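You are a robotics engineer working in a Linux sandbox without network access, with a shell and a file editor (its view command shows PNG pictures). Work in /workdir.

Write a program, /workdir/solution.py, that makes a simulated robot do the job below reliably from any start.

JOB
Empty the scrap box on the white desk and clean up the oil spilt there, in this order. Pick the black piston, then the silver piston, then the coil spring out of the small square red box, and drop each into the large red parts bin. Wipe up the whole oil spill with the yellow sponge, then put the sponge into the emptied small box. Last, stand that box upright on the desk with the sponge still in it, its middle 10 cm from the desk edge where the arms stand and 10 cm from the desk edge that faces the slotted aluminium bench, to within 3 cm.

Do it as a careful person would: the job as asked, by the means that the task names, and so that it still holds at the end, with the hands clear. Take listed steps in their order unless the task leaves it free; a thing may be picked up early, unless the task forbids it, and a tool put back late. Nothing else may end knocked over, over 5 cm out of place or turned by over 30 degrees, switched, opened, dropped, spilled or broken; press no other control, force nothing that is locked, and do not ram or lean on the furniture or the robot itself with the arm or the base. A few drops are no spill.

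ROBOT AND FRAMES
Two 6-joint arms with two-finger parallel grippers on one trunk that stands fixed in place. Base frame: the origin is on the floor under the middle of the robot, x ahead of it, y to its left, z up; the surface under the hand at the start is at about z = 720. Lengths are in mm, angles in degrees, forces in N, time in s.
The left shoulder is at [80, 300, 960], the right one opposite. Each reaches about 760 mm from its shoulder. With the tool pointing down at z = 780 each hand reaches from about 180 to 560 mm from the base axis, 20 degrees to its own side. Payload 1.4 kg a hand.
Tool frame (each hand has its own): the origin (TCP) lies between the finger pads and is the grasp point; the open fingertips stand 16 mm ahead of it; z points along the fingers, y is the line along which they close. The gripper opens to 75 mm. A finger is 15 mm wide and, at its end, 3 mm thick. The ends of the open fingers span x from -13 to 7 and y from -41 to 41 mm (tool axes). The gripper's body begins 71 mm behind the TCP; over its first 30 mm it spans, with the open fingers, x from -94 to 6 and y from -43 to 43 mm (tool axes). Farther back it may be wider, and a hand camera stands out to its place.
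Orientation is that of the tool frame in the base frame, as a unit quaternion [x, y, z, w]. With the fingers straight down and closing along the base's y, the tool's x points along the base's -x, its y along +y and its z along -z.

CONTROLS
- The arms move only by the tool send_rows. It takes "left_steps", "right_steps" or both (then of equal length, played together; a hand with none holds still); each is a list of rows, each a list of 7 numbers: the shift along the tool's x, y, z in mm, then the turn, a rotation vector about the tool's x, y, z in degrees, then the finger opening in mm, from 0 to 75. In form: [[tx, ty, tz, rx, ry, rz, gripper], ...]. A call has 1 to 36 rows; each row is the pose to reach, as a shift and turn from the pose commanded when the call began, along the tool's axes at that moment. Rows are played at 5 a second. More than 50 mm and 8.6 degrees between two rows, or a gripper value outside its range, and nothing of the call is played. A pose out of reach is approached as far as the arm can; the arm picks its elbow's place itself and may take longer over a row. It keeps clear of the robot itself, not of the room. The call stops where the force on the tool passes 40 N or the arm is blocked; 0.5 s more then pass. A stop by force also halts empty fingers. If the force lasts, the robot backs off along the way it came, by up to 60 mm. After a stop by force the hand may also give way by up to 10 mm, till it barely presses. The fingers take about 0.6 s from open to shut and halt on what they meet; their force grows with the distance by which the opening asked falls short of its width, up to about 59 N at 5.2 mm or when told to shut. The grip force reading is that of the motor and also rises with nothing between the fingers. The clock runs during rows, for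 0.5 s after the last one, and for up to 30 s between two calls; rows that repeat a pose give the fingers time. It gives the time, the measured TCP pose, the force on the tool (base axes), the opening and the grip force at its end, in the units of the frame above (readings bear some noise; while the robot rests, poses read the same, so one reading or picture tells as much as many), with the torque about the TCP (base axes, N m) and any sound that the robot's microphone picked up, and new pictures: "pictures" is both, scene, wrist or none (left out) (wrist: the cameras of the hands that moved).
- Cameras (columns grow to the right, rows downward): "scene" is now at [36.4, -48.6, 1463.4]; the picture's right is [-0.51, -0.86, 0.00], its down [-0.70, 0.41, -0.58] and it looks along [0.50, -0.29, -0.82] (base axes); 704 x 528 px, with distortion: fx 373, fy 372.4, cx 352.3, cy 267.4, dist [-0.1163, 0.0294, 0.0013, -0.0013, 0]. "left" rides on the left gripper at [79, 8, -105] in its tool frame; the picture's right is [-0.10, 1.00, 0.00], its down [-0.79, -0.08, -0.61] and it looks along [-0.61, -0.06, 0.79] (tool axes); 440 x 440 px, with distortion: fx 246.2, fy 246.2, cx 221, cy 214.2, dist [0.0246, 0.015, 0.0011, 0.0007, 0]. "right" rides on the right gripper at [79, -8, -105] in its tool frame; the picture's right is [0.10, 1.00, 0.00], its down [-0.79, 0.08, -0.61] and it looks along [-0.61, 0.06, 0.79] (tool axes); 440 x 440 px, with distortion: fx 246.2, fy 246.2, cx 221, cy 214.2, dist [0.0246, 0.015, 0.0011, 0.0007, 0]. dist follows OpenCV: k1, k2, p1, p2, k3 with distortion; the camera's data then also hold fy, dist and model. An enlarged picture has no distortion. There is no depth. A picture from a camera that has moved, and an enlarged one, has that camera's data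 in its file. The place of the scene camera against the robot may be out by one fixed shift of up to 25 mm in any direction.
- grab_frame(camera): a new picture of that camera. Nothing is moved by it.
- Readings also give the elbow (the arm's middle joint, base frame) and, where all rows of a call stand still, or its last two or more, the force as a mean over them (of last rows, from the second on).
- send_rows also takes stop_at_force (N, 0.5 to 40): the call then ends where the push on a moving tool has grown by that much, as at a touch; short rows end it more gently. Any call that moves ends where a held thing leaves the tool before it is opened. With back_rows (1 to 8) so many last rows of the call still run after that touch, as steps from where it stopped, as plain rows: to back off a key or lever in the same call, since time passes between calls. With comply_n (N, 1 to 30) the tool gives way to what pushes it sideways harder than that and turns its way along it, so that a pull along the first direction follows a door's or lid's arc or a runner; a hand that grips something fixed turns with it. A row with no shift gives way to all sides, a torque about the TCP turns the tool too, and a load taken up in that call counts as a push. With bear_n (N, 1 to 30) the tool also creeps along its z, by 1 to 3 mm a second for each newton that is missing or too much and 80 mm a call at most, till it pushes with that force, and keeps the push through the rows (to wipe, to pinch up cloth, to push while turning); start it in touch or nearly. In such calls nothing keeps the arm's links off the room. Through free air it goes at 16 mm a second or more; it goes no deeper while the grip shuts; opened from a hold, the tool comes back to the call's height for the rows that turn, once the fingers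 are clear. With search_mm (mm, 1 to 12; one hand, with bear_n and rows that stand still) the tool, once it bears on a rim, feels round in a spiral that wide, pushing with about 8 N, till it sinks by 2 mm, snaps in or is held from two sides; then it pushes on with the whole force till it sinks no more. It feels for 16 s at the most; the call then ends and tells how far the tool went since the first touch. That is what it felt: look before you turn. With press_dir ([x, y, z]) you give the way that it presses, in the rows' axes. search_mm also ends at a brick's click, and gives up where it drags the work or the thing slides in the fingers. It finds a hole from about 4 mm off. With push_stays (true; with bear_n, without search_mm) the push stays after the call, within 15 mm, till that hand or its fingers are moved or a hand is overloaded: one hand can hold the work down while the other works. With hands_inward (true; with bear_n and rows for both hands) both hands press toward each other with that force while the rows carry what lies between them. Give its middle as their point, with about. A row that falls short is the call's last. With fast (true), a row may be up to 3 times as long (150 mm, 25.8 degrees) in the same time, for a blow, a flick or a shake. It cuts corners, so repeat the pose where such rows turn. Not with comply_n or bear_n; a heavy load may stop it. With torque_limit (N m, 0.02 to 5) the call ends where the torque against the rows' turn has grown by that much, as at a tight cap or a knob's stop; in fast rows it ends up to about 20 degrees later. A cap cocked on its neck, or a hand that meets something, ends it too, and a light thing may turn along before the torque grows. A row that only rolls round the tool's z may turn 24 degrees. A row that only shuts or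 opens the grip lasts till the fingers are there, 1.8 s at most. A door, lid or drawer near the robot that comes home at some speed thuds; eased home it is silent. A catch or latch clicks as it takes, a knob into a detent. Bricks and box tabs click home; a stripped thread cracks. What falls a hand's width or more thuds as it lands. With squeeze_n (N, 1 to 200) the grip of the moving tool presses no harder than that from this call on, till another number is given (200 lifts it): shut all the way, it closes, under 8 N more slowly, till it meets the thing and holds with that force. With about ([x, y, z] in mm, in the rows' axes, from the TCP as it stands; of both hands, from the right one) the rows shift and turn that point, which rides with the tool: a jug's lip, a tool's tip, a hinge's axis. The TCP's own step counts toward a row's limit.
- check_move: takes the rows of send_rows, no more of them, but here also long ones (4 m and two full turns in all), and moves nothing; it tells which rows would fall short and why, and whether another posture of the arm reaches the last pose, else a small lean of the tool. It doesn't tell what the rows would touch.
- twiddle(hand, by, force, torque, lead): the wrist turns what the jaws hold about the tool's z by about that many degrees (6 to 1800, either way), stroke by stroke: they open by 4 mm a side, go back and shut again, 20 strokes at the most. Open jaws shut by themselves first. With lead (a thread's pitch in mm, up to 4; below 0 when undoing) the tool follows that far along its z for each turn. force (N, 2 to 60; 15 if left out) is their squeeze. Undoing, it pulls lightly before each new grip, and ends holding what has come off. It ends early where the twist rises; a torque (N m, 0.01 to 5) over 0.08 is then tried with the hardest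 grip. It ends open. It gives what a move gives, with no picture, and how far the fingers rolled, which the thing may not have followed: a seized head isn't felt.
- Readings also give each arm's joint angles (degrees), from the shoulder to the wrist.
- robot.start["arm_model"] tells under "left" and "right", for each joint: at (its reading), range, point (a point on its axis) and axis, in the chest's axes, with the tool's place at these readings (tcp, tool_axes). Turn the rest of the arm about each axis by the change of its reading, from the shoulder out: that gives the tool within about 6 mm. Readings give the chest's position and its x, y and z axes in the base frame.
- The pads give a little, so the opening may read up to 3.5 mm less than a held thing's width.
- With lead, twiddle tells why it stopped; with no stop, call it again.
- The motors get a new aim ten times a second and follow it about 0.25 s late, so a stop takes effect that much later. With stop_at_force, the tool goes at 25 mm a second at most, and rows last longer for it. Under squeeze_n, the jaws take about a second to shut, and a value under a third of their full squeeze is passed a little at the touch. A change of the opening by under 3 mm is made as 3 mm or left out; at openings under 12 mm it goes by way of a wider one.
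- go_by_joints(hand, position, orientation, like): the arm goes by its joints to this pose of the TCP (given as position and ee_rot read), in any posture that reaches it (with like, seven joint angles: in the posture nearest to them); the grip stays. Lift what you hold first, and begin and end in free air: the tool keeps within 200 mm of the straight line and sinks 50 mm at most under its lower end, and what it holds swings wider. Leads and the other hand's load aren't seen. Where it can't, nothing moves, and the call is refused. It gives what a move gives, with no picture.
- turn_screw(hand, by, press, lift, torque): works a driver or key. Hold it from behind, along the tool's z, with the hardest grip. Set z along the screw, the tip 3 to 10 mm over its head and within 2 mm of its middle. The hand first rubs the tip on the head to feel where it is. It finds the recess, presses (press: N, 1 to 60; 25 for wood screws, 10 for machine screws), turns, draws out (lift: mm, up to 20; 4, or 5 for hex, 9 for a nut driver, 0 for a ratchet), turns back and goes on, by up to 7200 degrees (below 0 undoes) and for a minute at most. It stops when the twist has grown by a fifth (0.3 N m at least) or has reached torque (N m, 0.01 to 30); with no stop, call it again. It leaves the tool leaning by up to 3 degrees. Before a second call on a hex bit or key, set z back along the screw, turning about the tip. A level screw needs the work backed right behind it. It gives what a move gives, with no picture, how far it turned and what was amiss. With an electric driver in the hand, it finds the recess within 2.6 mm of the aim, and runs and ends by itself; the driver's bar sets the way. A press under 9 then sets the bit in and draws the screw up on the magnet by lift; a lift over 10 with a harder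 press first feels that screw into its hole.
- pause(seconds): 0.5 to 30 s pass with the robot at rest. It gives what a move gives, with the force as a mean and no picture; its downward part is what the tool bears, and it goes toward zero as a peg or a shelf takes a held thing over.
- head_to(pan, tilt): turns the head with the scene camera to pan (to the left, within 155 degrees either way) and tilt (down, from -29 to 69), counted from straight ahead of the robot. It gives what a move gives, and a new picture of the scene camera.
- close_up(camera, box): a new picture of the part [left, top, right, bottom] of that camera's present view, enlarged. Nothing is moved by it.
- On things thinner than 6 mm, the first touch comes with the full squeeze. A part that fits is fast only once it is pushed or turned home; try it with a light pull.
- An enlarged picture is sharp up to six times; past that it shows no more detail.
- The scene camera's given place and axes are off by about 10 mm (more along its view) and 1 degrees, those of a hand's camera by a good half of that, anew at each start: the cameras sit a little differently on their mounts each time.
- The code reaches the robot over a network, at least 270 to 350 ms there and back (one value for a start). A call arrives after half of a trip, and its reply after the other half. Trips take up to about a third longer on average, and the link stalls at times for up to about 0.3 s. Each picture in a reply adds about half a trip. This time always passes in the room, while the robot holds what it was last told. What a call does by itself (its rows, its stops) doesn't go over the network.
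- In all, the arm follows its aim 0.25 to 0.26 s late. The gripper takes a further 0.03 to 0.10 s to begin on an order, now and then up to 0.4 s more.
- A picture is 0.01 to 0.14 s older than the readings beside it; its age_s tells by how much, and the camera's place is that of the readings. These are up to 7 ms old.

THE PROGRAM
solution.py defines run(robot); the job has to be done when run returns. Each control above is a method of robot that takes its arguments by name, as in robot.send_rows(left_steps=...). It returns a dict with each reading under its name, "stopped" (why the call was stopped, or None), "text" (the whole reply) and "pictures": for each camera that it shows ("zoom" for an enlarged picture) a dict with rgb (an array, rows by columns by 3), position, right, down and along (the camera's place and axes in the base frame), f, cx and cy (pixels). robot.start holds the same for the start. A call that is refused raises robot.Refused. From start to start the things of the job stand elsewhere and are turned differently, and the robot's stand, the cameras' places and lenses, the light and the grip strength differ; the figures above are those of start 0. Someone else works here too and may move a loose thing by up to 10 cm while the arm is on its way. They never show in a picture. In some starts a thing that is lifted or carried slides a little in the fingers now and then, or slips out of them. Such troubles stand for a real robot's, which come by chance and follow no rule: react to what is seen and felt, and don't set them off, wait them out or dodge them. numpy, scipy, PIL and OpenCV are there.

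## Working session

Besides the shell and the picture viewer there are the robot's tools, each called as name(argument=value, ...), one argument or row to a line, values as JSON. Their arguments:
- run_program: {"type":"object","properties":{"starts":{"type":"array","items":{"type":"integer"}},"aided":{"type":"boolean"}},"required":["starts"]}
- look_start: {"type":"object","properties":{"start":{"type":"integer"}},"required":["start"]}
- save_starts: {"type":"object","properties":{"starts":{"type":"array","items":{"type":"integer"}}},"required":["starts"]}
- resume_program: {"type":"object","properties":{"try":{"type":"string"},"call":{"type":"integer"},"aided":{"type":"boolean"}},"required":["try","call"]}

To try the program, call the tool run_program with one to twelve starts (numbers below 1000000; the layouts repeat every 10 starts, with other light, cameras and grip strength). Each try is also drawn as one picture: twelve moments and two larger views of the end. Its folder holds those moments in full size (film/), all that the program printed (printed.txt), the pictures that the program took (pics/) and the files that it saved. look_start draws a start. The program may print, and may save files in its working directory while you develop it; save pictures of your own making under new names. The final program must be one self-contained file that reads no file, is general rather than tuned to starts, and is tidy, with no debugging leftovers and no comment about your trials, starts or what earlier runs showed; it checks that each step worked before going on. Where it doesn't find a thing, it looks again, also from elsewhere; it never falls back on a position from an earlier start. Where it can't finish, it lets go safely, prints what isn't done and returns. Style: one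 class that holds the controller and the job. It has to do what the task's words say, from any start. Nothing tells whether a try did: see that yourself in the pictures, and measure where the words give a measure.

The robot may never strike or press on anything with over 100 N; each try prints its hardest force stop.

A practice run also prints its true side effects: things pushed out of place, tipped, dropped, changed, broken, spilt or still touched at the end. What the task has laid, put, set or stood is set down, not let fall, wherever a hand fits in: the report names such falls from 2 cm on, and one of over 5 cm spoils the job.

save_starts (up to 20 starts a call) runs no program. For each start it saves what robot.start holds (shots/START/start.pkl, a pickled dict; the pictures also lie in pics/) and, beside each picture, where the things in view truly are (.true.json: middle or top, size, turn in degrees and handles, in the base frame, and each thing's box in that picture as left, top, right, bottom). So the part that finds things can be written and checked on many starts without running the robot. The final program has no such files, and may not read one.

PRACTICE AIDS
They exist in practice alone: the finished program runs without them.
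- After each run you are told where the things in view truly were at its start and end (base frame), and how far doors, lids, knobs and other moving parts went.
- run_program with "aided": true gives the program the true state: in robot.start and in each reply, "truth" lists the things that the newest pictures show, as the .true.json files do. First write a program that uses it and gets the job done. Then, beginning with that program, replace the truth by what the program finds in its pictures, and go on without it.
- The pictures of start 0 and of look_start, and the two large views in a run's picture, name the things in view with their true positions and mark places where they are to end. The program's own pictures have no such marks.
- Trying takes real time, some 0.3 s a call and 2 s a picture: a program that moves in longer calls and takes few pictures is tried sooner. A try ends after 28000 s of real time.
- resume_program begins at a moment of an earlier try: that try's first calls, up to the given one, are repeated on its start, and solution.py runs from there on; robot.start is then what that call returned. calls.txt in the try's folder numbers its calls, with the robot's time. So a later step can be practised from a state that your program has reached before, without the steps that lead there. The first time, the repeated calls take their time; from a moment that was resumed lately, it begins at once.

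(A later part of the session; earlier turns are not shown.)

View /workdir/tmp/sc0.png

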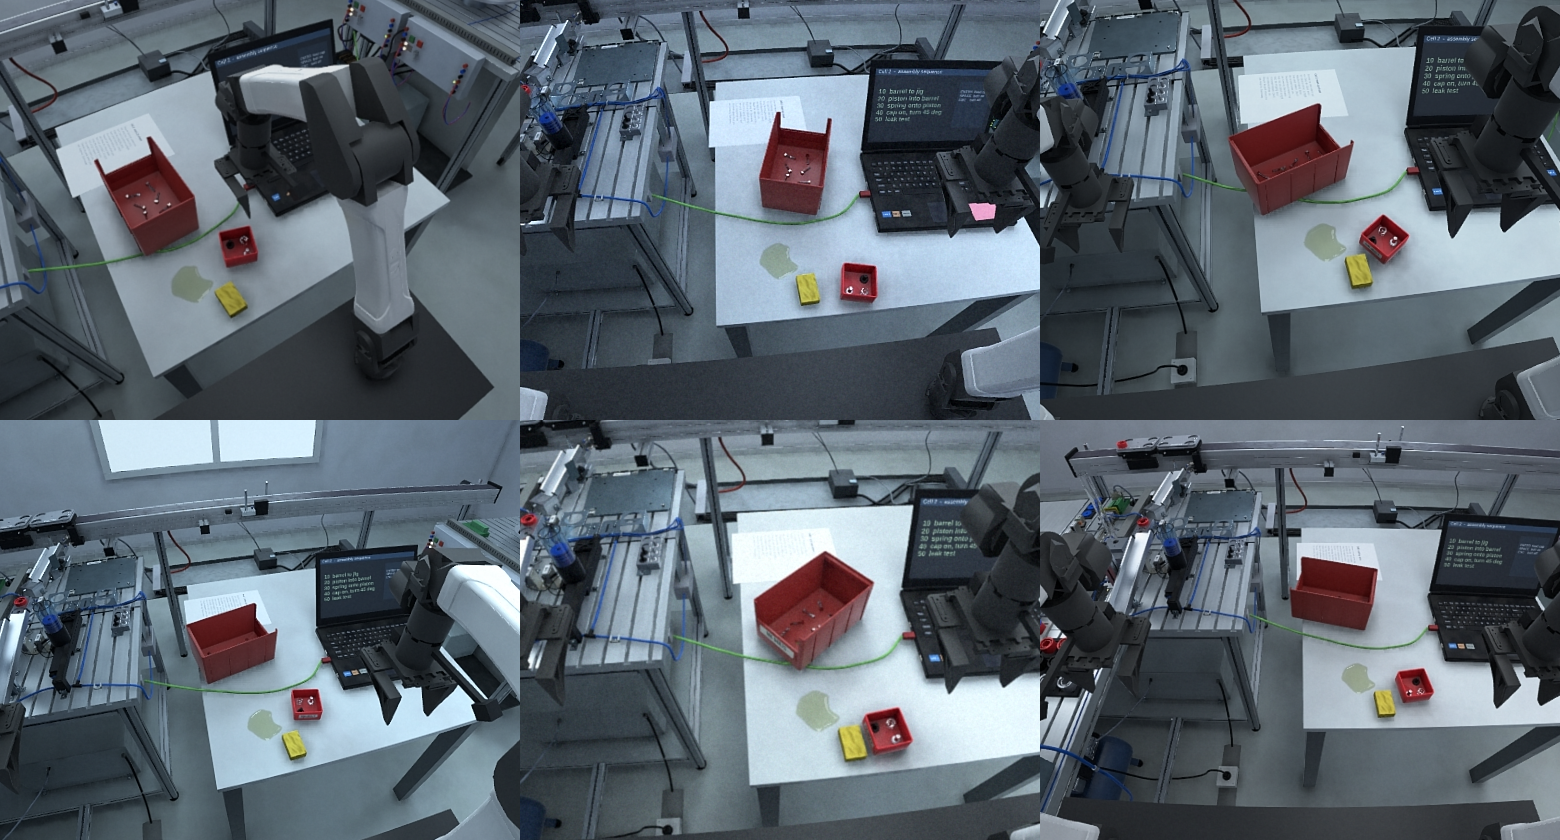

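View /workdir/tmp/sc1.png

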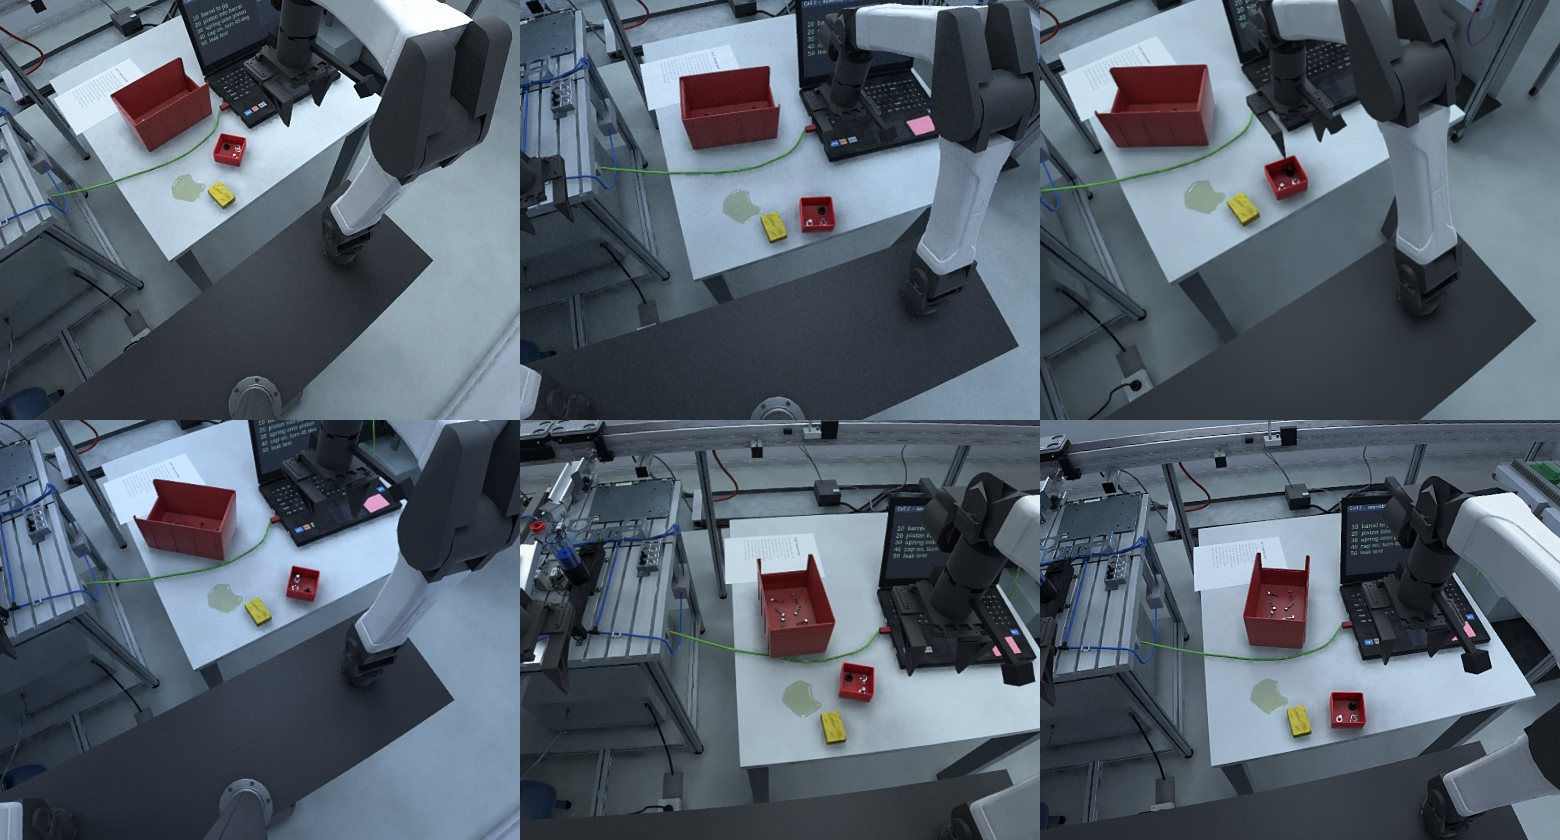

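View /workdir/tmp/r.png

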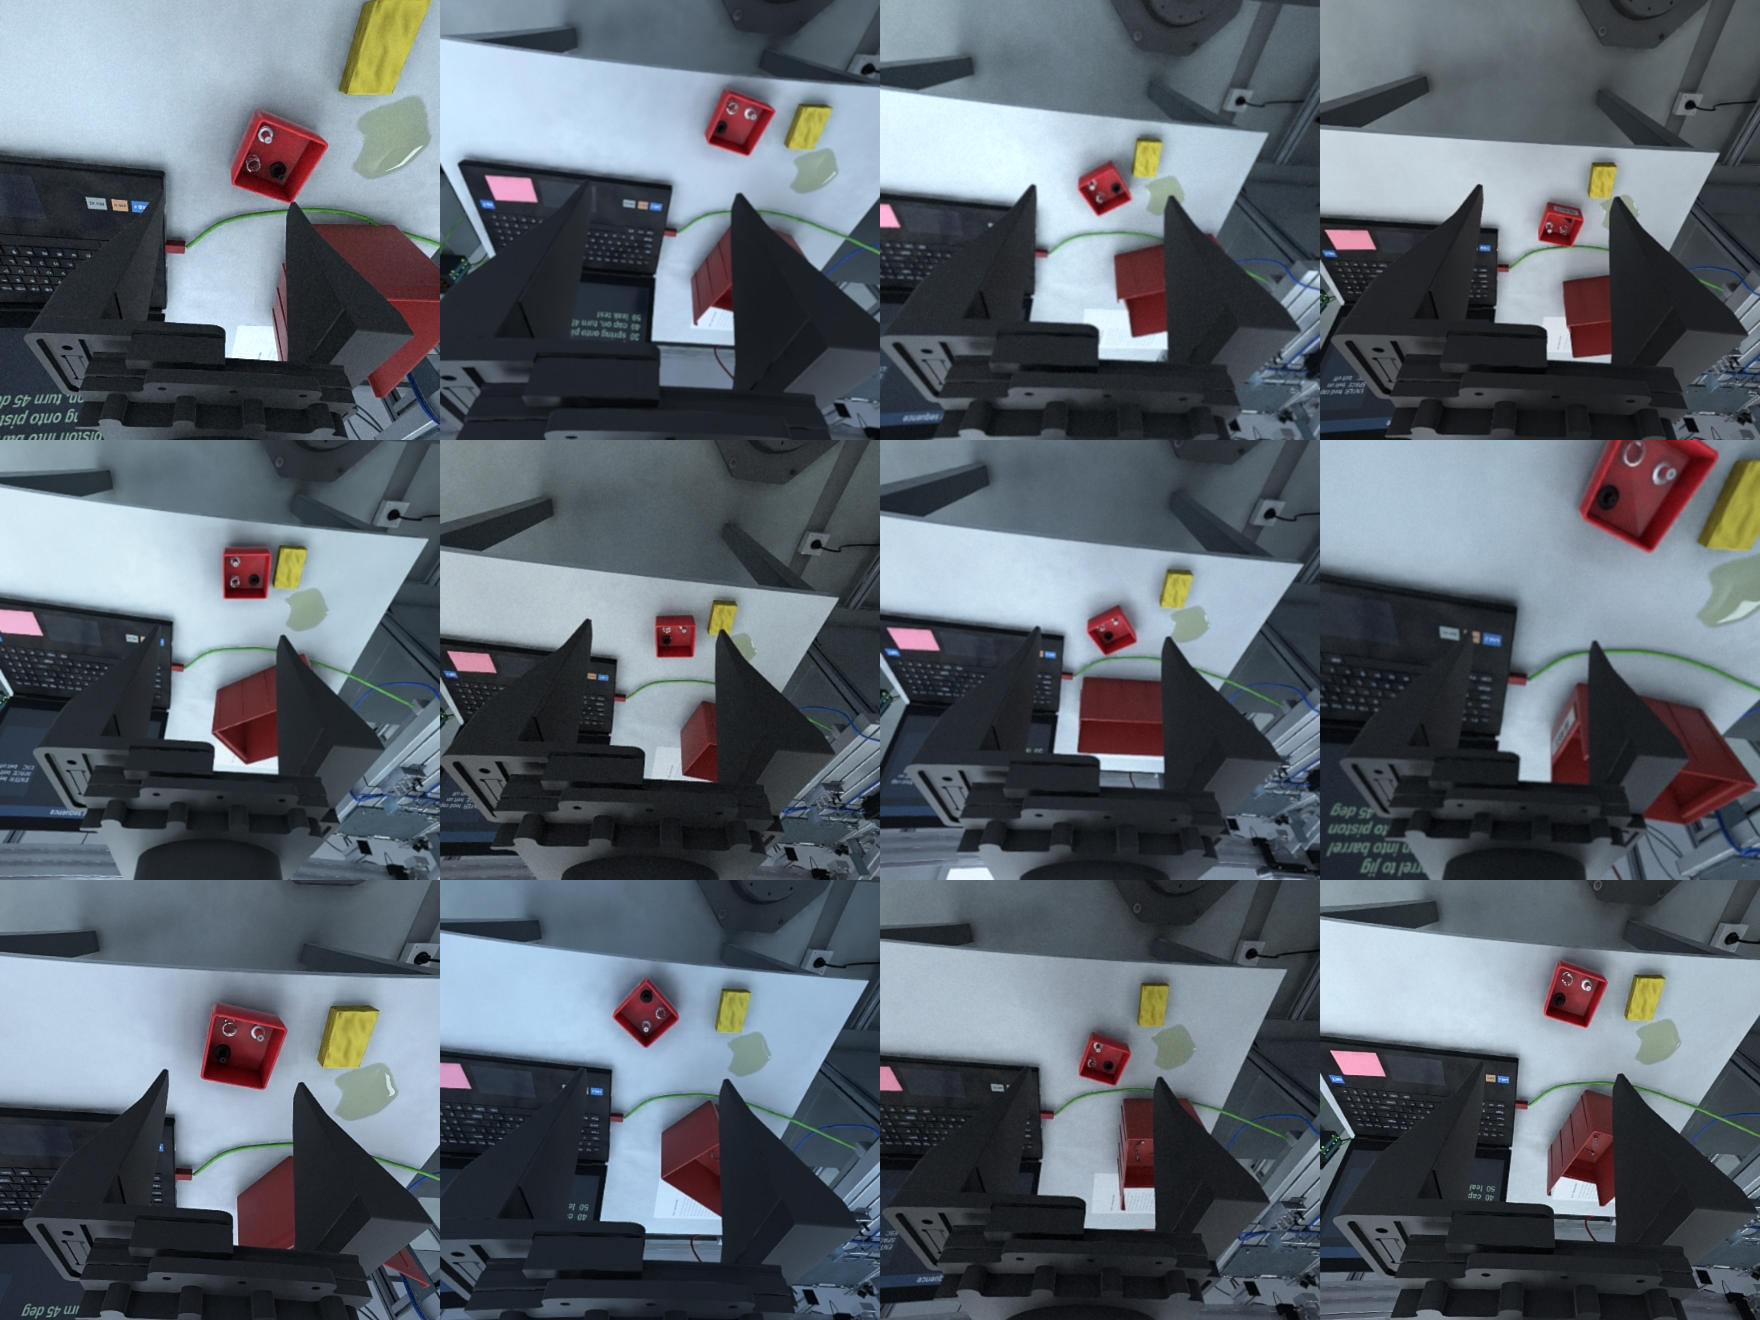

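```bash
cd /workdir; python3 -c "
import pickle,json,numpy as np
np.set_printoptions(suppress=True,precision=3)
for i in range(20):
    d=pickle.load(open(f'shots/{i}/start.pkl','rb'))
    T={}
    for c in ['scene','right','left']:
        for t in json.load(open(f'shots/{i}/pics/000_{c}.true.json'))['things']: T[t['name']]=t
    print('==',i,d['right_position'],d['right_ee_rot'],d['left_position'],d['chest position'],d['head pan, tilt'], d['right_ft_force'])
    for c in ['scene','right']:
        p=d['pictures'][c]; print('  ',c,p['position'],p['along'],p['f'],p['cx'],p['cy'],p['dist'],p['rgb'].shape)
    for n in ['white desk','reject box','large piston','small piston','coil spring','sponge','parts bin','laptop']:
        t=T.get(n)
        if t: print('    ',n,t.get('centre',t.get('top')),t.get('size',t.get('corners')),t.get('yaw'),t.get('tilt'))
"
```

```text
== 0 [398.1, -302.2, 884.7] [-0.001, 1.0, -0.001, 0.003] [397.0, 300.7, 885.3] [0.1, -0.1, 960.2] [-30.5, 54.7] [0.7, 0.5, 0.4]
   scene [  36.4  -48.6 1463.4] [ 0.498 -0.294 -0.816] 373.0 352.3 267.4 [-0.116  0.029  0.001 -0.001  0.   ] (528, 704, 3)
   right [ 318.5 -309.3  988.9] [ 0.614  0.057 -0.787] 246.2 221.0 214.2 [0.025 0.015 0.001 0.001 0.   ] (440, 440, 3)
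     white desk [520.0, -150.0, 720.0] [440.0, 300.0] -180.0 None
     reject box [419.0, -244.0, 740.0] [75.0, 75.0, 40.0] 163.0 0
     large piston [439.0, -233.0, 735.0] [20.0, 20.0, 22.0] 163.0 0
     small piston [398.0, -255.0, 735.0] [16.0, 16.0, 22.0] 163.0 0
     coil spring [429.0, -265.0, 732.0] [15.0, 15.0, 16.0] 163.0 0
     sponge [320.0, -170.0, 731.0] [[289.0, -192.0, 732.0], [353.0, -189.0, 732.0], [351.0, -148.0, 732.0], [287.0, -151.0, 732.0]] None None
     parts bin [630.0, -118.0, 784.0] [150.0, 235.0, 125.0] 93.0 1
     laptop [569.0, -545.0, 736.0] [401.0, 258.0, 32.0] -93.0 0
== 1 [277.0, -349.1, 1034.4] [-0.004, 1.0, 0.003, 0.002] [305.7, 298.2, 1033.2] [-0.2, -0.0, 960.1] [-5.4, 55.0] [-0.4, 0.9, -1.1]
   scene [  48.7   -9.  1462.8] [ 0.572 -0.054 -0.819] 354.8 352.3 267.4 [-0.116  0.029  0.001 -0.001  0.   ] (528, 704, 3)
   right [ 196.9 -357.6 1138.5] [ 0.611  0.068 -0.788] 246.2 221.0 214.2 [0.025 0.015 0.001 0.001 0.   ] (440, 440, 3)
     white desk [520.0, -100.0, 720.0] [440.0, 300.0] -180.0 None
     reject box [320.0, -233.0, 740.0] [75.0, 75.0, 40.0] 78.0 0
     large piston [332.0, -252.0, 735.0] [20.0, 20.0, 22.0] 78.0 0
     small piston [307.0, -213.0, 735.0] [16.0, 16.0, 22.0] 77.0 0
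     coil spring [300.0, -245.0, 732.0] [15.0, 15.0, 16.0] 78.0 0
     sponge [320.0, -120.0, 731.0] [[289.0, -142.0, 732.0], [353.0, -139.0, 732.0], [351.0, -98.0, 732.0], [287.0, -101.0, 732.0]] None None
     parts bin [645.0, -135.0, 782.0] [150.0, 235.0, 125.0] 74.0 0
== 2 [287.7, -270.0, 1034.7] [0.0, 1.0, 0.004, 0.004] [399.9, 300.2, 885.0] [-0.0, -0.3, 959.7] [-6.6, 55.4] [0.0, 0.5, 0.0]
   scene [  47.8  -10.9 1462.1] [ 0.564 -0.066 -0.823] 382.5 352.3 267.4 [-0.116  0.029  0.001 -0.001  0.   ] (528, 704, 3)
   right [ 207.3 -278.6 1138.5] [ 0.617  0.065 -0.784] 246.2 221.0 214.2 [0.025 0.015 0.001 0.001 0.   ] (440, 440, 3)
     white desk [570.0, -150.0, 720.0] [440.0, 300.0] 180.0 None
     reject box [433.0, -237.0, 740.0] [75.0, 75.0, 40.0] -144.0 0
     large piston [838.0, 268.0, 828.0] [20.0, 20.0, 22.0] 180.0 0
     small piston [838.0, 242.0, 828.0] [16.0, 16.0, 22.0] 180.0 0
     coil spring [456.0, -241.0, 732.0] [15.0, 15.0, 16.0] -144.0 0
     sponge [370.0, -170.0, 731.0] [[339.0, -192.0, 732.0], [403.0, -189.0, 732.0], [400.0, -148.0, 732.0], [337.0, -152.0, 732.0]] None None
     parts bin [640.0, -61.0, 783.0] [150.0, 235.0, 125.0] 22.0 1
== 3 [287.3, -353.8, 1034.6] [-0.005, 1.0, 0.001, 0.01] [306.0, 299.8, 1033.3] [-0.1, -0.0, 959.9] [-14.2, 43.2] [0.1, 0.2, 0.2]
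   scene [  62.5  -27.5 1484.3] [ 0.707 -0.179 -0.684] 316.0 352.3 267.4 [-0.116  0.029  0.001 -0.001  0.   ] (528, 704, 3)
   right [ 205.9 -362.3 1137.6] [ 0.623  0.068 -0.779] 246.2 221.0 214.2 [0.025 0.015 0.001 0.001 0.   ] (440, 440, 3)
     white desk [620.0, -200.0, 720.0] [440.0, 300.0] -180.0 None
     reject box [521.0, -288.0, 740.0] [75.0, 75.0, 40.0] -102.0 0
     large piston [509.0, -269.0, 735.0] [20.0, 20.0, 22.0] -102.0 0
     small piston [534.0, -308.0, 735.0] [16.0, 16.0, 22.0] -102.0 0
     coil spring [541.0, -276.0, 732.0] [15.0, 15.0, 16.0] -102.0 0
     sponge [420.0, -220.0, 731.0] [[389.0, -242.0, 732.0], [453.0, -239.0, 732.0], [451.0, -198.0, 732.0], [387.0, -201.0, 732.0]] None None
     parts bin [762.0, -130.0, 782.0] [150.0, 235.0, 125.0] 14.0 0
== 4 [278.0, -279.1, 1034.5] [0.002, 1.0, 0.004, 0.002] [305.6, 299.4, 1033.2] [-0.1, 0.0, 960.1] [-4.9, 52.5] [-0.8, 0.4, 0.3]
   scene [  52.6   -8.5 1467. ] [ 0.606 -0.052 -0.794] 380.0 352.3 267.4 [-0.116  0.029  0.001 -0.001  0.   ] (528, 704, 3)
   right [ 198.1 -287.8 1138.5] [ 0.612  0.063 -0.789] 246.2 221.0 214.2 [0.025 0.015 0.001 0.001 0.   ] (440, 440, 3)
     white desk [520.0, -150.0, 720.0] [440.0, 300.0] 180.0 None
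     reject box [334.0, -241.0, 740.0] [75.0, 75.0, 40.0] -173.0 0
     large piston [348.0, -223.0, 735.0] [20.0, 20.0, 22.0] -173.0 0
     small piston [319.0, -260.0, 735.0] [16.0, 16.0, 22.0] -173.0 0
     coil spring [352.0, -256.0, 732.0] [15.0, 15.0, 16.0] -173.0 0
     sponge [320.0, -170.0, 731.0] [[289.0, -192.0, 732.0], [353.0, -189.0, 732.0], [350.0, -148.0, 732.0], [287.0, -152.0, 732.0]] None None
     parts bin [622.0, -133.0, 784.0] [150.0, 235.0, 125.0] -141.0 1
== 5 [281.4, -355.8, 1034.5] [-0.003, 1.0, 0.002, 0.004] [302.7, 299.0, 1032.6] [0.1, -0.0, 959.9] [0.6, 51.9] [0.1, 0.0, -0.2]
   scene [  54.    1. 1468.] [ 0.617  0.006 -0.787] 321.7 352.3 267.4 [-0.116  0.029  0.001 -0.001  0.   ] (528, 704, 3)
   right [ 201.  -364.4 1138.5] [ 0.614  0.067 -0.786] 246.2 221.0 214.2 [0.025 0.015 0.001 0.001 0.   ] (440, 440, 3)
     white desk [620.0, -200.0, 720.0] [440.0, 300.0] -180.0 None
     reject box [466.0, -303.0, 740.0] [75.0, 75.0, 40.0] 98.0 0
     large piston [484.0, -317.0, 735.0] [20.0, 20.0, 22.0] 98.0 0
     small piston [447.0, -288.0, 735.0] [16.0, 16.0, 22.0] 98.0 0
     coil spring [451.0, -321.0, 732.0] [15.0, 15.0, 16.0] 98.0 0
     sponge [420.0, -220.0, 731.0] [[389.0, -242.0, 732.0], [453.0, -239.0, 732.0], [451.0, -198.0, 732.0], [387.0, -201.0, 732.0]] None None
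     parts bin [757.0, -109.0, 782.0] [150.0, 235.0, 125.0] 166.0 0
== 6 [270.4, -361.5, 1034.2] [-0.004, 1.0, 0.004, -0.003] [305.2, 302.1, 1033.1] [-0.1, -0.0, 959.9] [-38.8, 64.6] [-0.5, -0.2, 0.2]
   scene [  15.   -49.1 1448.2] [ 0.334 -0.269 -0.903] 312.5 352.3 267.4 [-0.116  0.029  0.001 -0.001  0.   ] (528, 704, 3)
   right [ 191.8 -370.2 1139.1] [ 0.603  0.071 -0.794] 246.2 221.0 214.2 [0.025 0.015 0.001 0.001 0.   ] (440, 440, 3)
     white desk [570.0, -200.0, 720.0] [440.0, 300.0] -180.0 None
     reject box [466.0, -321.0, 740.0] [75.0, 75.0, 40.0] 127.0 0
     large piston [488.0, -324.0, 735.0] [20.0, 20.0, 22.0] 127.0 0
     small piston [442.0, -317.0, 735.0] [16.0, 16.0, 22.0] 126.0 0
     sponge [370.0, -220.0, 731.0] [[339.0, -242.0, 732.0], [403.0, -239.0, 732.0], [401.0, -198.0, 732.0], [337.0, -201.0, 732.0]] None None
     parts bin [693.0, -255.0, 782.0] [150.0, 235.0, 125.0] 1.0 0
== 7 [397.2, -300.5, 884.4] [-0.004, 1.0, -0.004, 0.0] [396.6, 301.0, 884.7] [-0.1, 0.1, 960.0] [-19.2, 63.8] [-0.3, -0.2, 0.4]
   scene [  29.4  -26.4 1449.3] [ 0.417 -0.145 -0.897] 331.5 352.3 267.4 [-0.116  0.029  0.001 -0.001  0.   ] (528, 704, 3)
   right [ 319.7 -308.4  986.7] [ 0.61   0.058 -0.79 ] 246.2 221.0 214.2 [0.025 0.015 0.001 0.001 0.   ] (440, 440, 3)
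     white desk [520.0, -100.0, 720.0] [440.0, 300.0] -180.0 None
     reject box [315.0, -223.0, 740.0] [75.0, 75.0, 40.0] 74.0 0
     large piston [788.0, 318.0, 828.0] [20.0, 20.0, 22.0] -180.0 0
     small piston [788.0, 292.0, 828.0] [16.0, 16.0, 22.0] -180.0 0
     coil spring [294.0, -234.0, 732.0] [15.0, 15.0, 16.0] 74.0 0
     sponge [320.0, -120.0, 731.0] [[289.0, -142.0, 732.0], [353.0, -139.0, 732.0], [351.0, -98.0, 732.0], [287.0, -101.0, 732.0]] None None
     parts bin [654.0, -112.0, 782.0] [150.0, 235.0, 125.0] -8.0 0
     laptop [569.0, -495.0, 736.0] [401.0, 258.0, 32.0] -93.0 0
== 8 [398.7, -302.2, 884.8] [0.0, 1.0, 0.0, 0.004] [397.3, 300.3, 885.9] [0.0, 0.1, 959.9] [-31.9, 60.1] [0.5, 0.3, -0.4]
   scene [  27.6  -45.7 1454.8] [ 0.424 -0.264 -0.867] 400.5 352.3 267.4 [-0.116  0.029  0.001 -0.001  0.   ] (528, 704, 3)
   right [ 319.2 -310.   988.7] [ 0.616  0.06  -0.785] 246.2 221.0 214.2 [0.025 0.015 0.001 0.001 0.   ] (440, 440, 3)
     white desk [620.0, -150.0, 720.0] [440.0, 300.0] -180.0 None
     reject box [432.0, -286.0, 740.0] [75.0, 75.0, 40.0] 81.0 0
     large piston [445.0, -304.0, 735.0] [20.0, 20.0, 22.0] 81.0 0
     small piston [418.0, -266.0, 735.0] [16.0, 16.0, 22.0] 81.0 0
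     coil spring [413.0, -299.0, 732.0] [15.0, 15.0, 16.0] 81.0 0
     sponge [420.0, -170.0, 731.0] [[389.0, -192.0, 732.0], [453.0, -189.0, 732.0], [451.0, -148.0, 732.0], [387.0, -151.0, 732.0]] None None
     parts bin [743.0, -130.0, 782.0] [150.0, 235.0, 125.0] 147.0 0
     laptop [669.0, -545.0, 736.0] [401.0, 258.0, 32.0] -93.0 0
== 9 [281.4, -356.2, 1034.5] [-0.005, 1.0, 0.002, 0.004] [299.0, 243.9, 1033.7] [-0.2, -0.0, 960.0] [-28.4, 65.9] [0.4, 0.6, 0.2]
   scene [  20.9  -36.1 1446.5] [ 0.36  -0.194 -0.913] 319.7 352.3 267.4 [-0.116  0.029  0.001 -0.001  0.   ] (528, 704, 3)
   right [ 201.9 -364.7 1138.3] [ 0.616  0.069 -0.785] 246.2 221.0 214.2 [0.025 0.015 0.001 0.001 0.   ] (440, 440, 3)
     white desk [520.0, -200.0, 720.0] [440.0, 300.0] -180.0 None
     reject box [333.0, -359.0, 740.0] [75.0, 75.0, 40.0] -41.0 0
     large piston [310.0, -360.0, 735.0] [20.0, 20.0, 22.0] -41.0 0
     small piston [357.0, -358.0, 735.0] [16.0, 16.0, 22.0] -42.0 0
     coil spring [332.0, -336.0, 732.0] [15.0, 15.0, 16.0] -41.0 0
     sponge [320.0, -220.0, 731.0] [[289.0, -242.0, 732.0], [353.0, -239.0, 732.0], [351.0, -198.0, 732.0], [287.0, -201.0, 732.0]] None None
     parts bin [635.0, -175.0, 782.0] [150.0, 235.0, 125.0] 139.0 0
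== 10 [286.2, -270.8, 1034.8] [0.0, 1.0, 0.004, 0.003] [305.3, 299.8, 1033.6] [0.0, -0.0, 959.9] [-5.7, 53.6] [-0.1, 0.5, 0.2]
   scene [  50.8   -9.7 1465.1] [ 0.59  -0.06  -0.805] 347.3 352.3 267.4 [-0.116  0.029  0.001 -0.001  0.   ] (528, 704, 3)
   right [ 205.9 -279.5 1138.8] [ 0.614  0.068 -0.786] 246.2 221.0 214.2 [0.025 0.015 0.001 0.001 0.   ] (440, 440, 3)
     white desk [520.0, -150.0, 720.0] [440.0, 300.0] 180.0 None
     reject box [419.0, -244.0, 740.0] [75.0, 75.0, 40.0] 163.0 0
     large piston [439.0, -233.0, 735.0] [20.0, 20.0, 22.0] 163.0 0
     small piston [398.0, -256.0, 735.0] [16.0, 16.0, 22.0] 163.0 0
     coil spring [429.0, -265.0, 732.0] [15.0, 15.0, 16.0] 163.0 0
     sponge [320.0, -170.0, 731.0] [[289.0, -192.0, 732.0], [353.0, -189.0, 732.0], [350.0, -148.0, 732.0], [287.0, -152.0, 732.0]] None None
     parts bin [630.0, -119.0, 784.0] [150.0, 235.0, 125.0] 93.0 1
== 11 [279.3, -278.0, 1034.5] [0.0, 1.0, 0.003, 0.001] [305.5, 300.0, 1033.4] [0.1, -0.0, 960.2] [-11.6, 52.7] [-0.1, -0.1, -1.4]
   scene [  50.8  -19.9 1466.7] [ 0.594 -0.122 -0.795] 336.3 352.3 267.4 [-0.116  0.029  0.001 -0.001  0.   ] (528, 704, 3)
   right [ 199.9 -286.  1138.9] [ 0.611  0.064 -0.789] 246.2 221.0 214.2 [0.025 0.015 0.001 0.001 0.   ] (440, 440, 3)
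     white desk [520.0, -100.0, 720.0] [440.0, 300.0] 180.0 None
     reject box [320.0, -233.0, 740.0] [75.0, 75.0, 40.0] 77.0 0
     large piston [332.0, -252.0, 735.0] [20.0, 20.0, 22.0] 77.0 0
     small piston [307.0, -213.0, 735.0] [16.0, 16.0, 22.0] 77.0 0
     coil spring [300.0, -245.0, 732.0] [15.0, 15.0, 16.0] 77.0 0
     sponge [320.0, -120.0, 731.0] [[289.0, -142.0, 732.0], [353.0, -139.0, 732.0], [350.0, -98.0, 732.0], [287.0, -102.0, 732.0]] None None
     parts bin [645.0, -135.0, 782.0] [150.0, 235.0, 125.0] 74.0 0
== 12 [399.1, -302.7, 884.4] [0.0, 1.0, -0.002, 0.004] [399.2, 297.7, 886.0] [0.0, -0.0, 960.0] [-4.9, 54.8] [1.0, 0.9, -0.2]
   scene [  49.1   -8.2 1463.1] [ 0.574 -0.049 -0.817] 351.7 352.3 267.4 [-0.116  0.029  0.001 -0.001  0.   ] (528, 704, 3)
   right [ 318.9 -310.6  988.3] [ 0.615  0.057 -0.786] 246.2 221.0 214.2 [0.025 0.015 0.001 0.001 0.   ] (440, 440, 3)
     white desk [570.0, -150.0, 720.0] [440.0, 300.0] -180.0 None
     reject box [433.0, -237.0, 740.0] [75.0, 75.0, 40.0] -144.0 0
     large piston [436.0, -215.0, 735.0] [20.0, 20.0, 22.0] -144.0 0
     small piston [429.0, -261.0, 735.0] [16.0, 16.0, 22.0] -144.0 0
     coil spring [456.0, -241.0, 732.0] [15.0, 15.0, 16.0] -144.0 0
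     sponge [370.0, -170.0, 731.0] [[339.0, -192.0, 732.0], [403.0, -189.0, 732.0], [401.0, -148.0, 732.0], [337.0, -151.0, 732.0]] None None
     parts bin [640.0, -61.0, 783.0] [150.0, 235.0, 125.0] 22.0 1
     laptop [619.0, -545.0, 736.0] [401.0, 258.0, 32.0] -93.0 0
== 13 [399.4, -300.4, 884.7] [-0.004, 1.0, -0.004, 0.004] [397.8, 297.9, 884.8] [0.2, 0.0, 960.2] [-28.9, 48.0] [-0.3, 0.2, 0.5]
   scene [  46.4  -51.  1475. ] [ 0.585 -0.324 -0.744] 316.3 352.3 267.4 [-0.116  0.029  0.001 -0.001  0.   ] (528, 704, 3)
   right [ 318.8 -307.5  988.6] [ 0.617  0.059 -0.785] 246.2 221.0 214.2 [0.025 0.015 0.001 0.001 0.   ] (440, 440, 3)
     white desk [620.0, -200.0, 720.0] [440.0, 300.0] -180.0 None
     reject box [521.0, -288.0, 740.0] [75.0, 75.0, 40.0] -102.0 0
     large piston [509.0, -269.0, 735.0] [20.0, 20.0, 22.0] -102.0 0
     small piston [534.0, -308.0, 735.0] [16.0, 16.0, 22.0] -102.0 0
     coil spring [541.0, -276.0, 732.0] [15.0, 15.0, 16.0] -102.0 0
     sponge [420.0, -220.0, 731.0] [[389.0, -242.0, 732.0], [453.0, -239.0, 732.0], [451.0, -198.0, 732.0], [387.0, -201.0, 732.0]] None None
     parts bin [762.0, -130.0, 782.0] [150.0, 235.0, 125.0] 14.0 0
     laptop [669.0, -595.0, 736.0] [401.0, 258.0, 32.0] -93.0 0
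== 14 [275.1, -282.0, 1034.2] [0.002, 1.0, 0.004, 0.002] [305.5, 297.8, 1033.1] [-0.1, -0.1, 959.9] [-12.8, 61.2] [-1.0, -0.4, 0.3]
   scene [  36.4  -18.7 1453. ] [ 0.469 -0.107 -0.876] 386.2 352.3 267.4 [-0.116  0.029  0.001 -0.001  0.   ] (528, 704, 3)
   right [ 195.9 -290.2 1138.5] [ 0.612  0.065 -0.789] 246.2 221.0 214.2 [0.025 0.015 0.001 0.001 0.   ] (440, 440, 3)
     white desk [520.0, -150.0, 720.0] [440.0, 300.0] 180.0 None
     reject box [334.0, -241.0, 740.0] [75.0, 75.0, 40.0] -173.0 0
     large piston [348.0, -223.0, 735.0] [20.0, 20.0, 22.0] -173.0 0
     small piston [319.0, -260.0, 735.0] [16.0, 16.0, 22.0] -173.0 0
     coil spring [352.0, -256.0, 732.0] [15.0, 15.0, 16.0] -173.0 0
     sponge [320.0, -170.0, 731.0] [[289.0, -192.0, 732.0], [353.0, -189.0, 732.0], [350.0, -148.0, 732.0], [287.0, -152.0, 732.0]] None None
     parts bin [622.0, -133.0, 784.0] [150.0, 235.0, 125.0] -141.0 1
== 15 [269.4, -365.0, 1034.5] [-0.003, 1.0, 0.002, 0.004] [302.6, 299.0, 1032.6] [0.1, -0.1, 959.9] [-18.9, 50.5] [-0.4, 0.3, 0.0]
   scene [  50.6  -33.1 1470.5] [ 0.602 -0.206 -0.772] 415.4 352.3 267.4 [-0.116  0.029  0.001 -0.001  0.   ] (528, 704, 3)
   right [ 190.2 -374.1 1138.5] [ 0.614  0.067 -0.786] 246.2 221.0 214.2 [0.025 0.015 0.001 0.001 0.   ] (440, 440, 3)
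     white desk [620.0, -200.0, 720.0] [440.0, 300.0] -180.0 None
     reject box [466.0, -303.0, 740.0] [75.0, 75.0, 40.0] 98.0 0
     large piston [484.0, -317.0, 735.0] [20.0, 20.0, 22.0] 98.0 0
     small piston [447.0, -288.0, 735.0] [16.0, 16.0, 22.0] 98.0 0
     coil spring [451.0, -321.0, 732.0] [15.0, 15.0, 16.0] 98.0 0
     sponge [420.0, -220.0, 731.0] [[389.0, -242.0, 732.0], [453.0, -239.0, 732.0], [451.0, -198.0, 732.0], [387.0, -201.0, 732.0]] None None
     parts bin [757.0, -109.0, 782.0] [150.0, 235.0, 125.0] 166.0 0
== 16 [273.0, -360.9, 1034.2] [-0.004, 1.0, -0.002, -0.005] [305.2, 302.0, 1033.5] [-0.1, -0.0, 960.0] [-5.8, 60.7] [-0.3, 1.0, -0.4]
   scene [  39.1   -8.6 1453.8] [ 0.487 -0.05  -0.872] 361.8 352.3 267.4 [-0.116  0.029  0.001 -0.001  0.   ] (528, 704, 3)
   right [ 194.5 -369.1 1139.7] [ 0.6    0.059 -0.798] 246.2 221.0 214.2 [0.025 0.015 0.001 0.001 0.   ] (440, 440, 3)
     white desk [570.0, -200.0, 720.0] [440.0, 300.0] -180.0 None
     reject box [466.0, -321.0, 740.0] [75.0, 75.0, 40.0] 127.0 0
     large piston [488.0, -324.0, 735.0] [20.0, 20.0, 22.0] 127.0 0
     small piston [442.0, -317.0, 735.0] [16.0, 16.0, 22.0] 126.0 0
     coil spring [462.0, -344.0, 732.0] [15.0, 15.0, 16.0] 126.0 0
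     sponge [370.0, -220.0, 731.0] [[339.0, -242.0, 732.0], [403.0, -239.0, 732.0], [401.0, -198.0, 732.0], [337.0, -201.0, 732.0]] None None
     parts bin [693.0, -255.0, 782.0] [150.0, 235.0, 125.0] 1.0 0
== 17 [397.4, -300.3, 884.6] [-0.004, 1.0, -0.004, 0.001] [396.8, 302.3, 885.2] [-0.1, 0.1, 960.1] [-30.9, 59.4] [-0.2, -0.6, -0.1]
   scene [  29.3  -45.  1455.8] [ 0.438 -0.262 -0.86 ] 327.3 352.3 267.4 [-0.116  0.029  0.001 -0.001  0.   ] (528, 704, 3)
   right [ 317.8 -307.7  989. ] [ 0.608  0.057 -0.792] 246.2 221.0 214.2 [0.025 0.015 0.001 0.001 0.   ] (440, 440, 3)
     white desk [520.0, -100.0, 720.0] [440.0, 300.0] -180.0 None
     reject box [315.0, -223.0, 740.0] [75.0, 75.0, 40.0] 74.0 0
     large piston [788.0, 318.0, 828.0] [20.0, 20.0, 22.0] -180.0 0
     small piston [814.0, 292.0, 828.0] [16.0, 16.0, 22.0] -180.0 0
     coil spring [294.0, -234.0, 732.0] [15.0, 15.0, 16.0] 74.0 0
     sponge [320.0, -120.0, 731.0] [[289.0, -142.0, 732.0], [353.0, -139.0, 732.0], [351.0, -98.0, 732.0], [287.0, -101.0, 732.0]] None None
     parts bin [654.0, -112.0, 782.0] [150.0, 235.0, 125.0] -8.0 0
     laptop [569.0, -495.0, 736.0] [401.0, 258.0, 32.0] -93.0 0
== 18 [283.1, -274.4, 1034.8] [0.0, 1.0, 0.004, 0.004] [305.8, 297.7, 1033.9] [0.1, 0.0, 960.0] [-9.5, 45.1] [0.4, 0.3, -0.3]
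   scene [  62.   -18.1 1480.5] [ 0.696 -0.117 -0.709] 314.9 352.3 267.4 [-0.116  0.029  0.001 -0.001  0.   ] (528, 704, 3)
   right [ 202.7 -282.8 1138.5] [ 0.615  0.067 -0.786] 246.2 221.0 214.2 [0.025 0.015 0.001 0.001 0.   ] (440, 440, 3)
     white desk [620.0, -150.0, 720.0] [440.0, 300.0] 180.0 None
     reject box [432.0, -286.0, 740.0] [75.0, 75.0, 40.0] 81.0 0
     large piston [445.0, -305.0, 735.0] [20.0, 20.0, 22.0] 81.0 0
     small piston [418.0, -267.0, 735.0] [16.0, 16.0, 22.0] 81.0 0
     coil spring [412.0, -299.0, 732.0] [15.0, 15.0, 16.0] 81.0 0
     sponge [420.0, -170.0, 731.0] [[389.0, -192.0, 732.0], [453.0, -189.0, 732.0], [450.0, -148.0, 732.0], [387.0, -152.0, 732.0]] None None
     parts bin [743.0, -130.0, 782.0] [150.0, 235.0, 125.0] 147.0 0
== 19 [398.5, -300.9, 884.4] [-0.004, 1.0, -0.005, 0.003] [397.7, 300.0, 884.8] [0.1, 0.1, 960.3] [-23.4, 59.7] [0.3, -0.4, -0.9]
   scene [  34.1  -34.6 1455.4] [ 0.463 -0.2   -0.863] 401.5 352.3 267.4 [-0.116  0.029  0.001 -0.001  0.   ] (528, 704, 3)
   right [ 319.2 -308.7  988.6] [ 0.613  0.058 -0.788] 246.2 221.0 214.2 [0.025 0.015 0.001 0.001 0.   ] (440, 440, 3)
     white desk [520.0, -200.0, 720.0] [440.0, 300.0] -180.0 None
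     reject box [333.0, -359.0, 740.0] [75.0, 75.0, 40.0] -41.0 0
     large piston [788.0, 218.0, 828.0] [20.0, 20.0, 22.0] -180.0 0
     small piston [788.0, 192.0, 828.0] [16.0, 16.0, 22.0] -180.0 0
     coil spring [332.0, -336.0, 732.0] [15.0, 15.0, 16.0] -41.0 0
     sponge [320.0, -220.0, 731.0] [[289.0, -242.0, 732.0], [353.0, -239.0, 732.0], [351.0, -198.0, 732.0], [287.0, -201.0, 732.0]] None None
     parts bin [635.0, -175.0, 782.0] [150.0, 235.0, 125.0] 139.0 0
     laptop [569.0, -595.0, 736.0] [401.0, 258.0, 32.0] -93.0 0
```

look_start(
  start=3,
)

```text
t: 0.0
left_position: [306.0, 299.8, 1033.3]
left_ee_rot: [0.005, 1.0, 0.003, 0.003]
left_ft_force: [-0.1, -0.8, 0.0]
left_wrist_torque: [0.01, -0.01, -0.01]
left_grip_width: 74.9
left_grip_force: 0.0
left_joint angles: [0.3, 4.8, 0.0, 87.4, 87.6, 90.3, -0.3]
left_elbow: [102.0, 300.2, 1223.1]
right_position: [287.3, -353.8, 1034.6]
right_ee_rot: [-0.005, 1.0, 0.001, 0.01]
right_ft_force: [0.1, 0.2, 0.2]
right_wrist_torque: [0.0, 0.0, 0.0]
right_grip_width: 74.9
right_grip_force: 0.0
right_joint angles: [-11.3, 1.1, 0.0, 90.8, 87.0, 89.7, -11.9]
right_elbow: [85.1, -305.0, 1224.1]
chest position: [-0.1, -0.0, 959.9]
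chest axes: [[1.0, 0.0, 0.0], [0.0, 1.0, 0.0], [0.0, 0.0, 1.0]]
head pan, tilt: [-14.2, 43.2]
pictures: runs/002_start3/pics/000_scene.png, runs/002_start3/pics/000_right.png, runs/002_start3/pics/000_left.png
```

View /workdir/runs/002_start3/pics/000_scene.png

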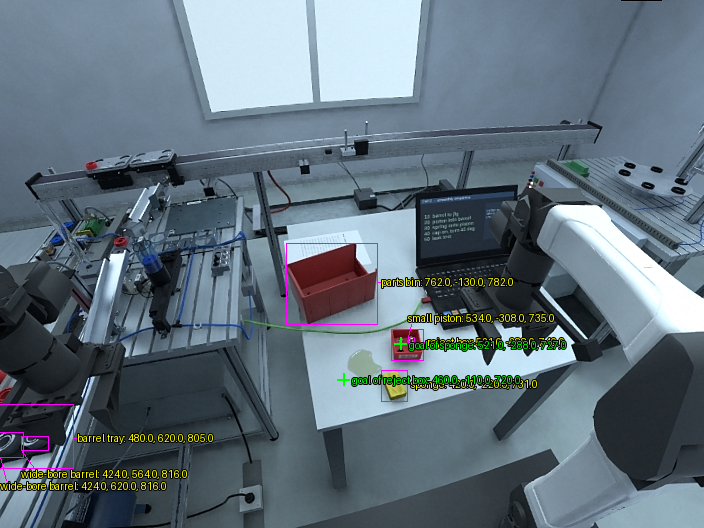

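```bash
cd /workdir; cat > solution.py <<'EOF'
import os, sys, pickle, time
import numpy as np
from scipy.spatial.transform import Rotation as Rot

def down(yaw=0, tilt=0):
    return (Rot.from_euler('z', yaw, degrees=True) * Rot.from_euler('y', 180 - tilt, degrees=True)).as_matrix()

class A:
    def __init__(s, robot):
        s.r = robot; s.last = robot.start; s.log=[robot.start]
        s.p = np.array(s.last['right_position']); s.R = Rot.from_quat(s.last['right_ee_rot']).as_matrix(); s.g = 75
    def go(s, p=None, R=None, g=None, step=30, **kw):
        p = s.p if p is None else np.array(p, float); R = s.R if R is None else R; g = s.g if g is None else g
        d = s.R.T @ (p - s.p); rv = Rot.from_matrix(s.R.T @ R).as_rotvec(degrees=True)
        n = int(max(1, np.ceil(np.linalg.norm(d) / step), np.ceil(np.linalg.norm(rv) / 7)))
        rows = [[*(d * k / n), *(rv * k / n), g] for k in range(1, n + 1)]
        rows += [rows[-1]]*2
        o = s.r.send_rows(right_steps=[[float(v) for v in r] for r in rows], **kw)
        s.p, s.R, s.g, s.last = p, R, g, o; s.log.append(o)
        e = Rot.from_quat(o['right_ee_rot']) * Rot.from_matrix(R).inv()
        print('go', p, 'err', np.round(o['right_position'] - p, 1), np.round(e.as_rotvec(degrees=True), 1), 'F', o['right_ft_force'], o['right_grip_width'], o['right_grip_force'], o['right_joint angles'], o['stopped'], o['t'])
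        return o
    def zoom(s, cam, box):
        o = s.r.close_up(camera=cam, box=box); s.log.append(o); return o

def proj(c, P):
    v = np.array(P) - c['position']; x = v @ c['right'] / (v @ c['along']); y = v @ c['down'] / (v @ c['along'])
    k = 1 + c['dist'][0] * (x*x+y*y)
    return c['cx'] + c['f'] * x * k, c['cy'] + c['f'] * y * k

def run(robot):
    print(os.getcwd(), os.listdir('.'), os.path.exists('/workdir/shots'), sys.path[:3])
    a = A(robot)
    o = robot.check_move(right_steps=[[0,0,0,0,0,0,75],[-400,0,0,0,0,0,75]]); print(o)
    o = robot.head_to(pan=-25, tilt=58); print(o['text']); sc = o['pictures']['scene']; a.log.append(o)
    def zs(P, h):
        u, v = proj(sc, P); return a.zoom('scene', [int(u-h), int(v-h*.75), int(u+h), int(v+h*.75)])
    o = a.go([330, -420, 950], down(0)); print(o['text'])
    o = zs([419, -244, 740], 40); print(o['text'], {k: (v if k != 'rgb' else v.shape) for k, v in o['pictures']['zoom'].items()})
    zs([400, -150, 720], 130)
    a.go([419, -244, 830], down(0), pictures='wrist')
    o = a.zoom('right', [120, 60, 340, 280]); print(o['text'], {k: (v if k != 'rgb' else v.shape) for k, v in o['pictures']['zoom'].items()})
    a.go([419, -244, 790], down(0), g=35, pictures='wrist')
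    a.zoom('right', [120, 60, 340, 280])
    a.go([350, -300, 790], down(0), g=0, pictures='wrist')
    a.zoom('right', [170, 150, 290, 270])
    a.go([350, -300, 790], down(0), g=75, pictures='wrist')
    a.zoom('right', [120, 120, 340, 340])
    # side views of the fingers
    a.go([450, -200, 1000], down(0, 30), g=30)
    a.go([480, -100, 1050], down(50, 90), g=30, pictures='scene')
    zs([460, -125, 1050], 80)
    a.go(R=down(50, 90) @ Rot.from_euler('z', 45, degrees=True).as_matrix())
    zs([460, -125, 1050], 80)
    a.go(R=down(50, 90) @ Rot.from_euler('z', -45, degrees=True).as_matrix())
    zs([460, -125, 1050], 80)
    pickle.dump(a.log, open('log.pkl', 'wb'))
EOF
```

```text
(no output)
```

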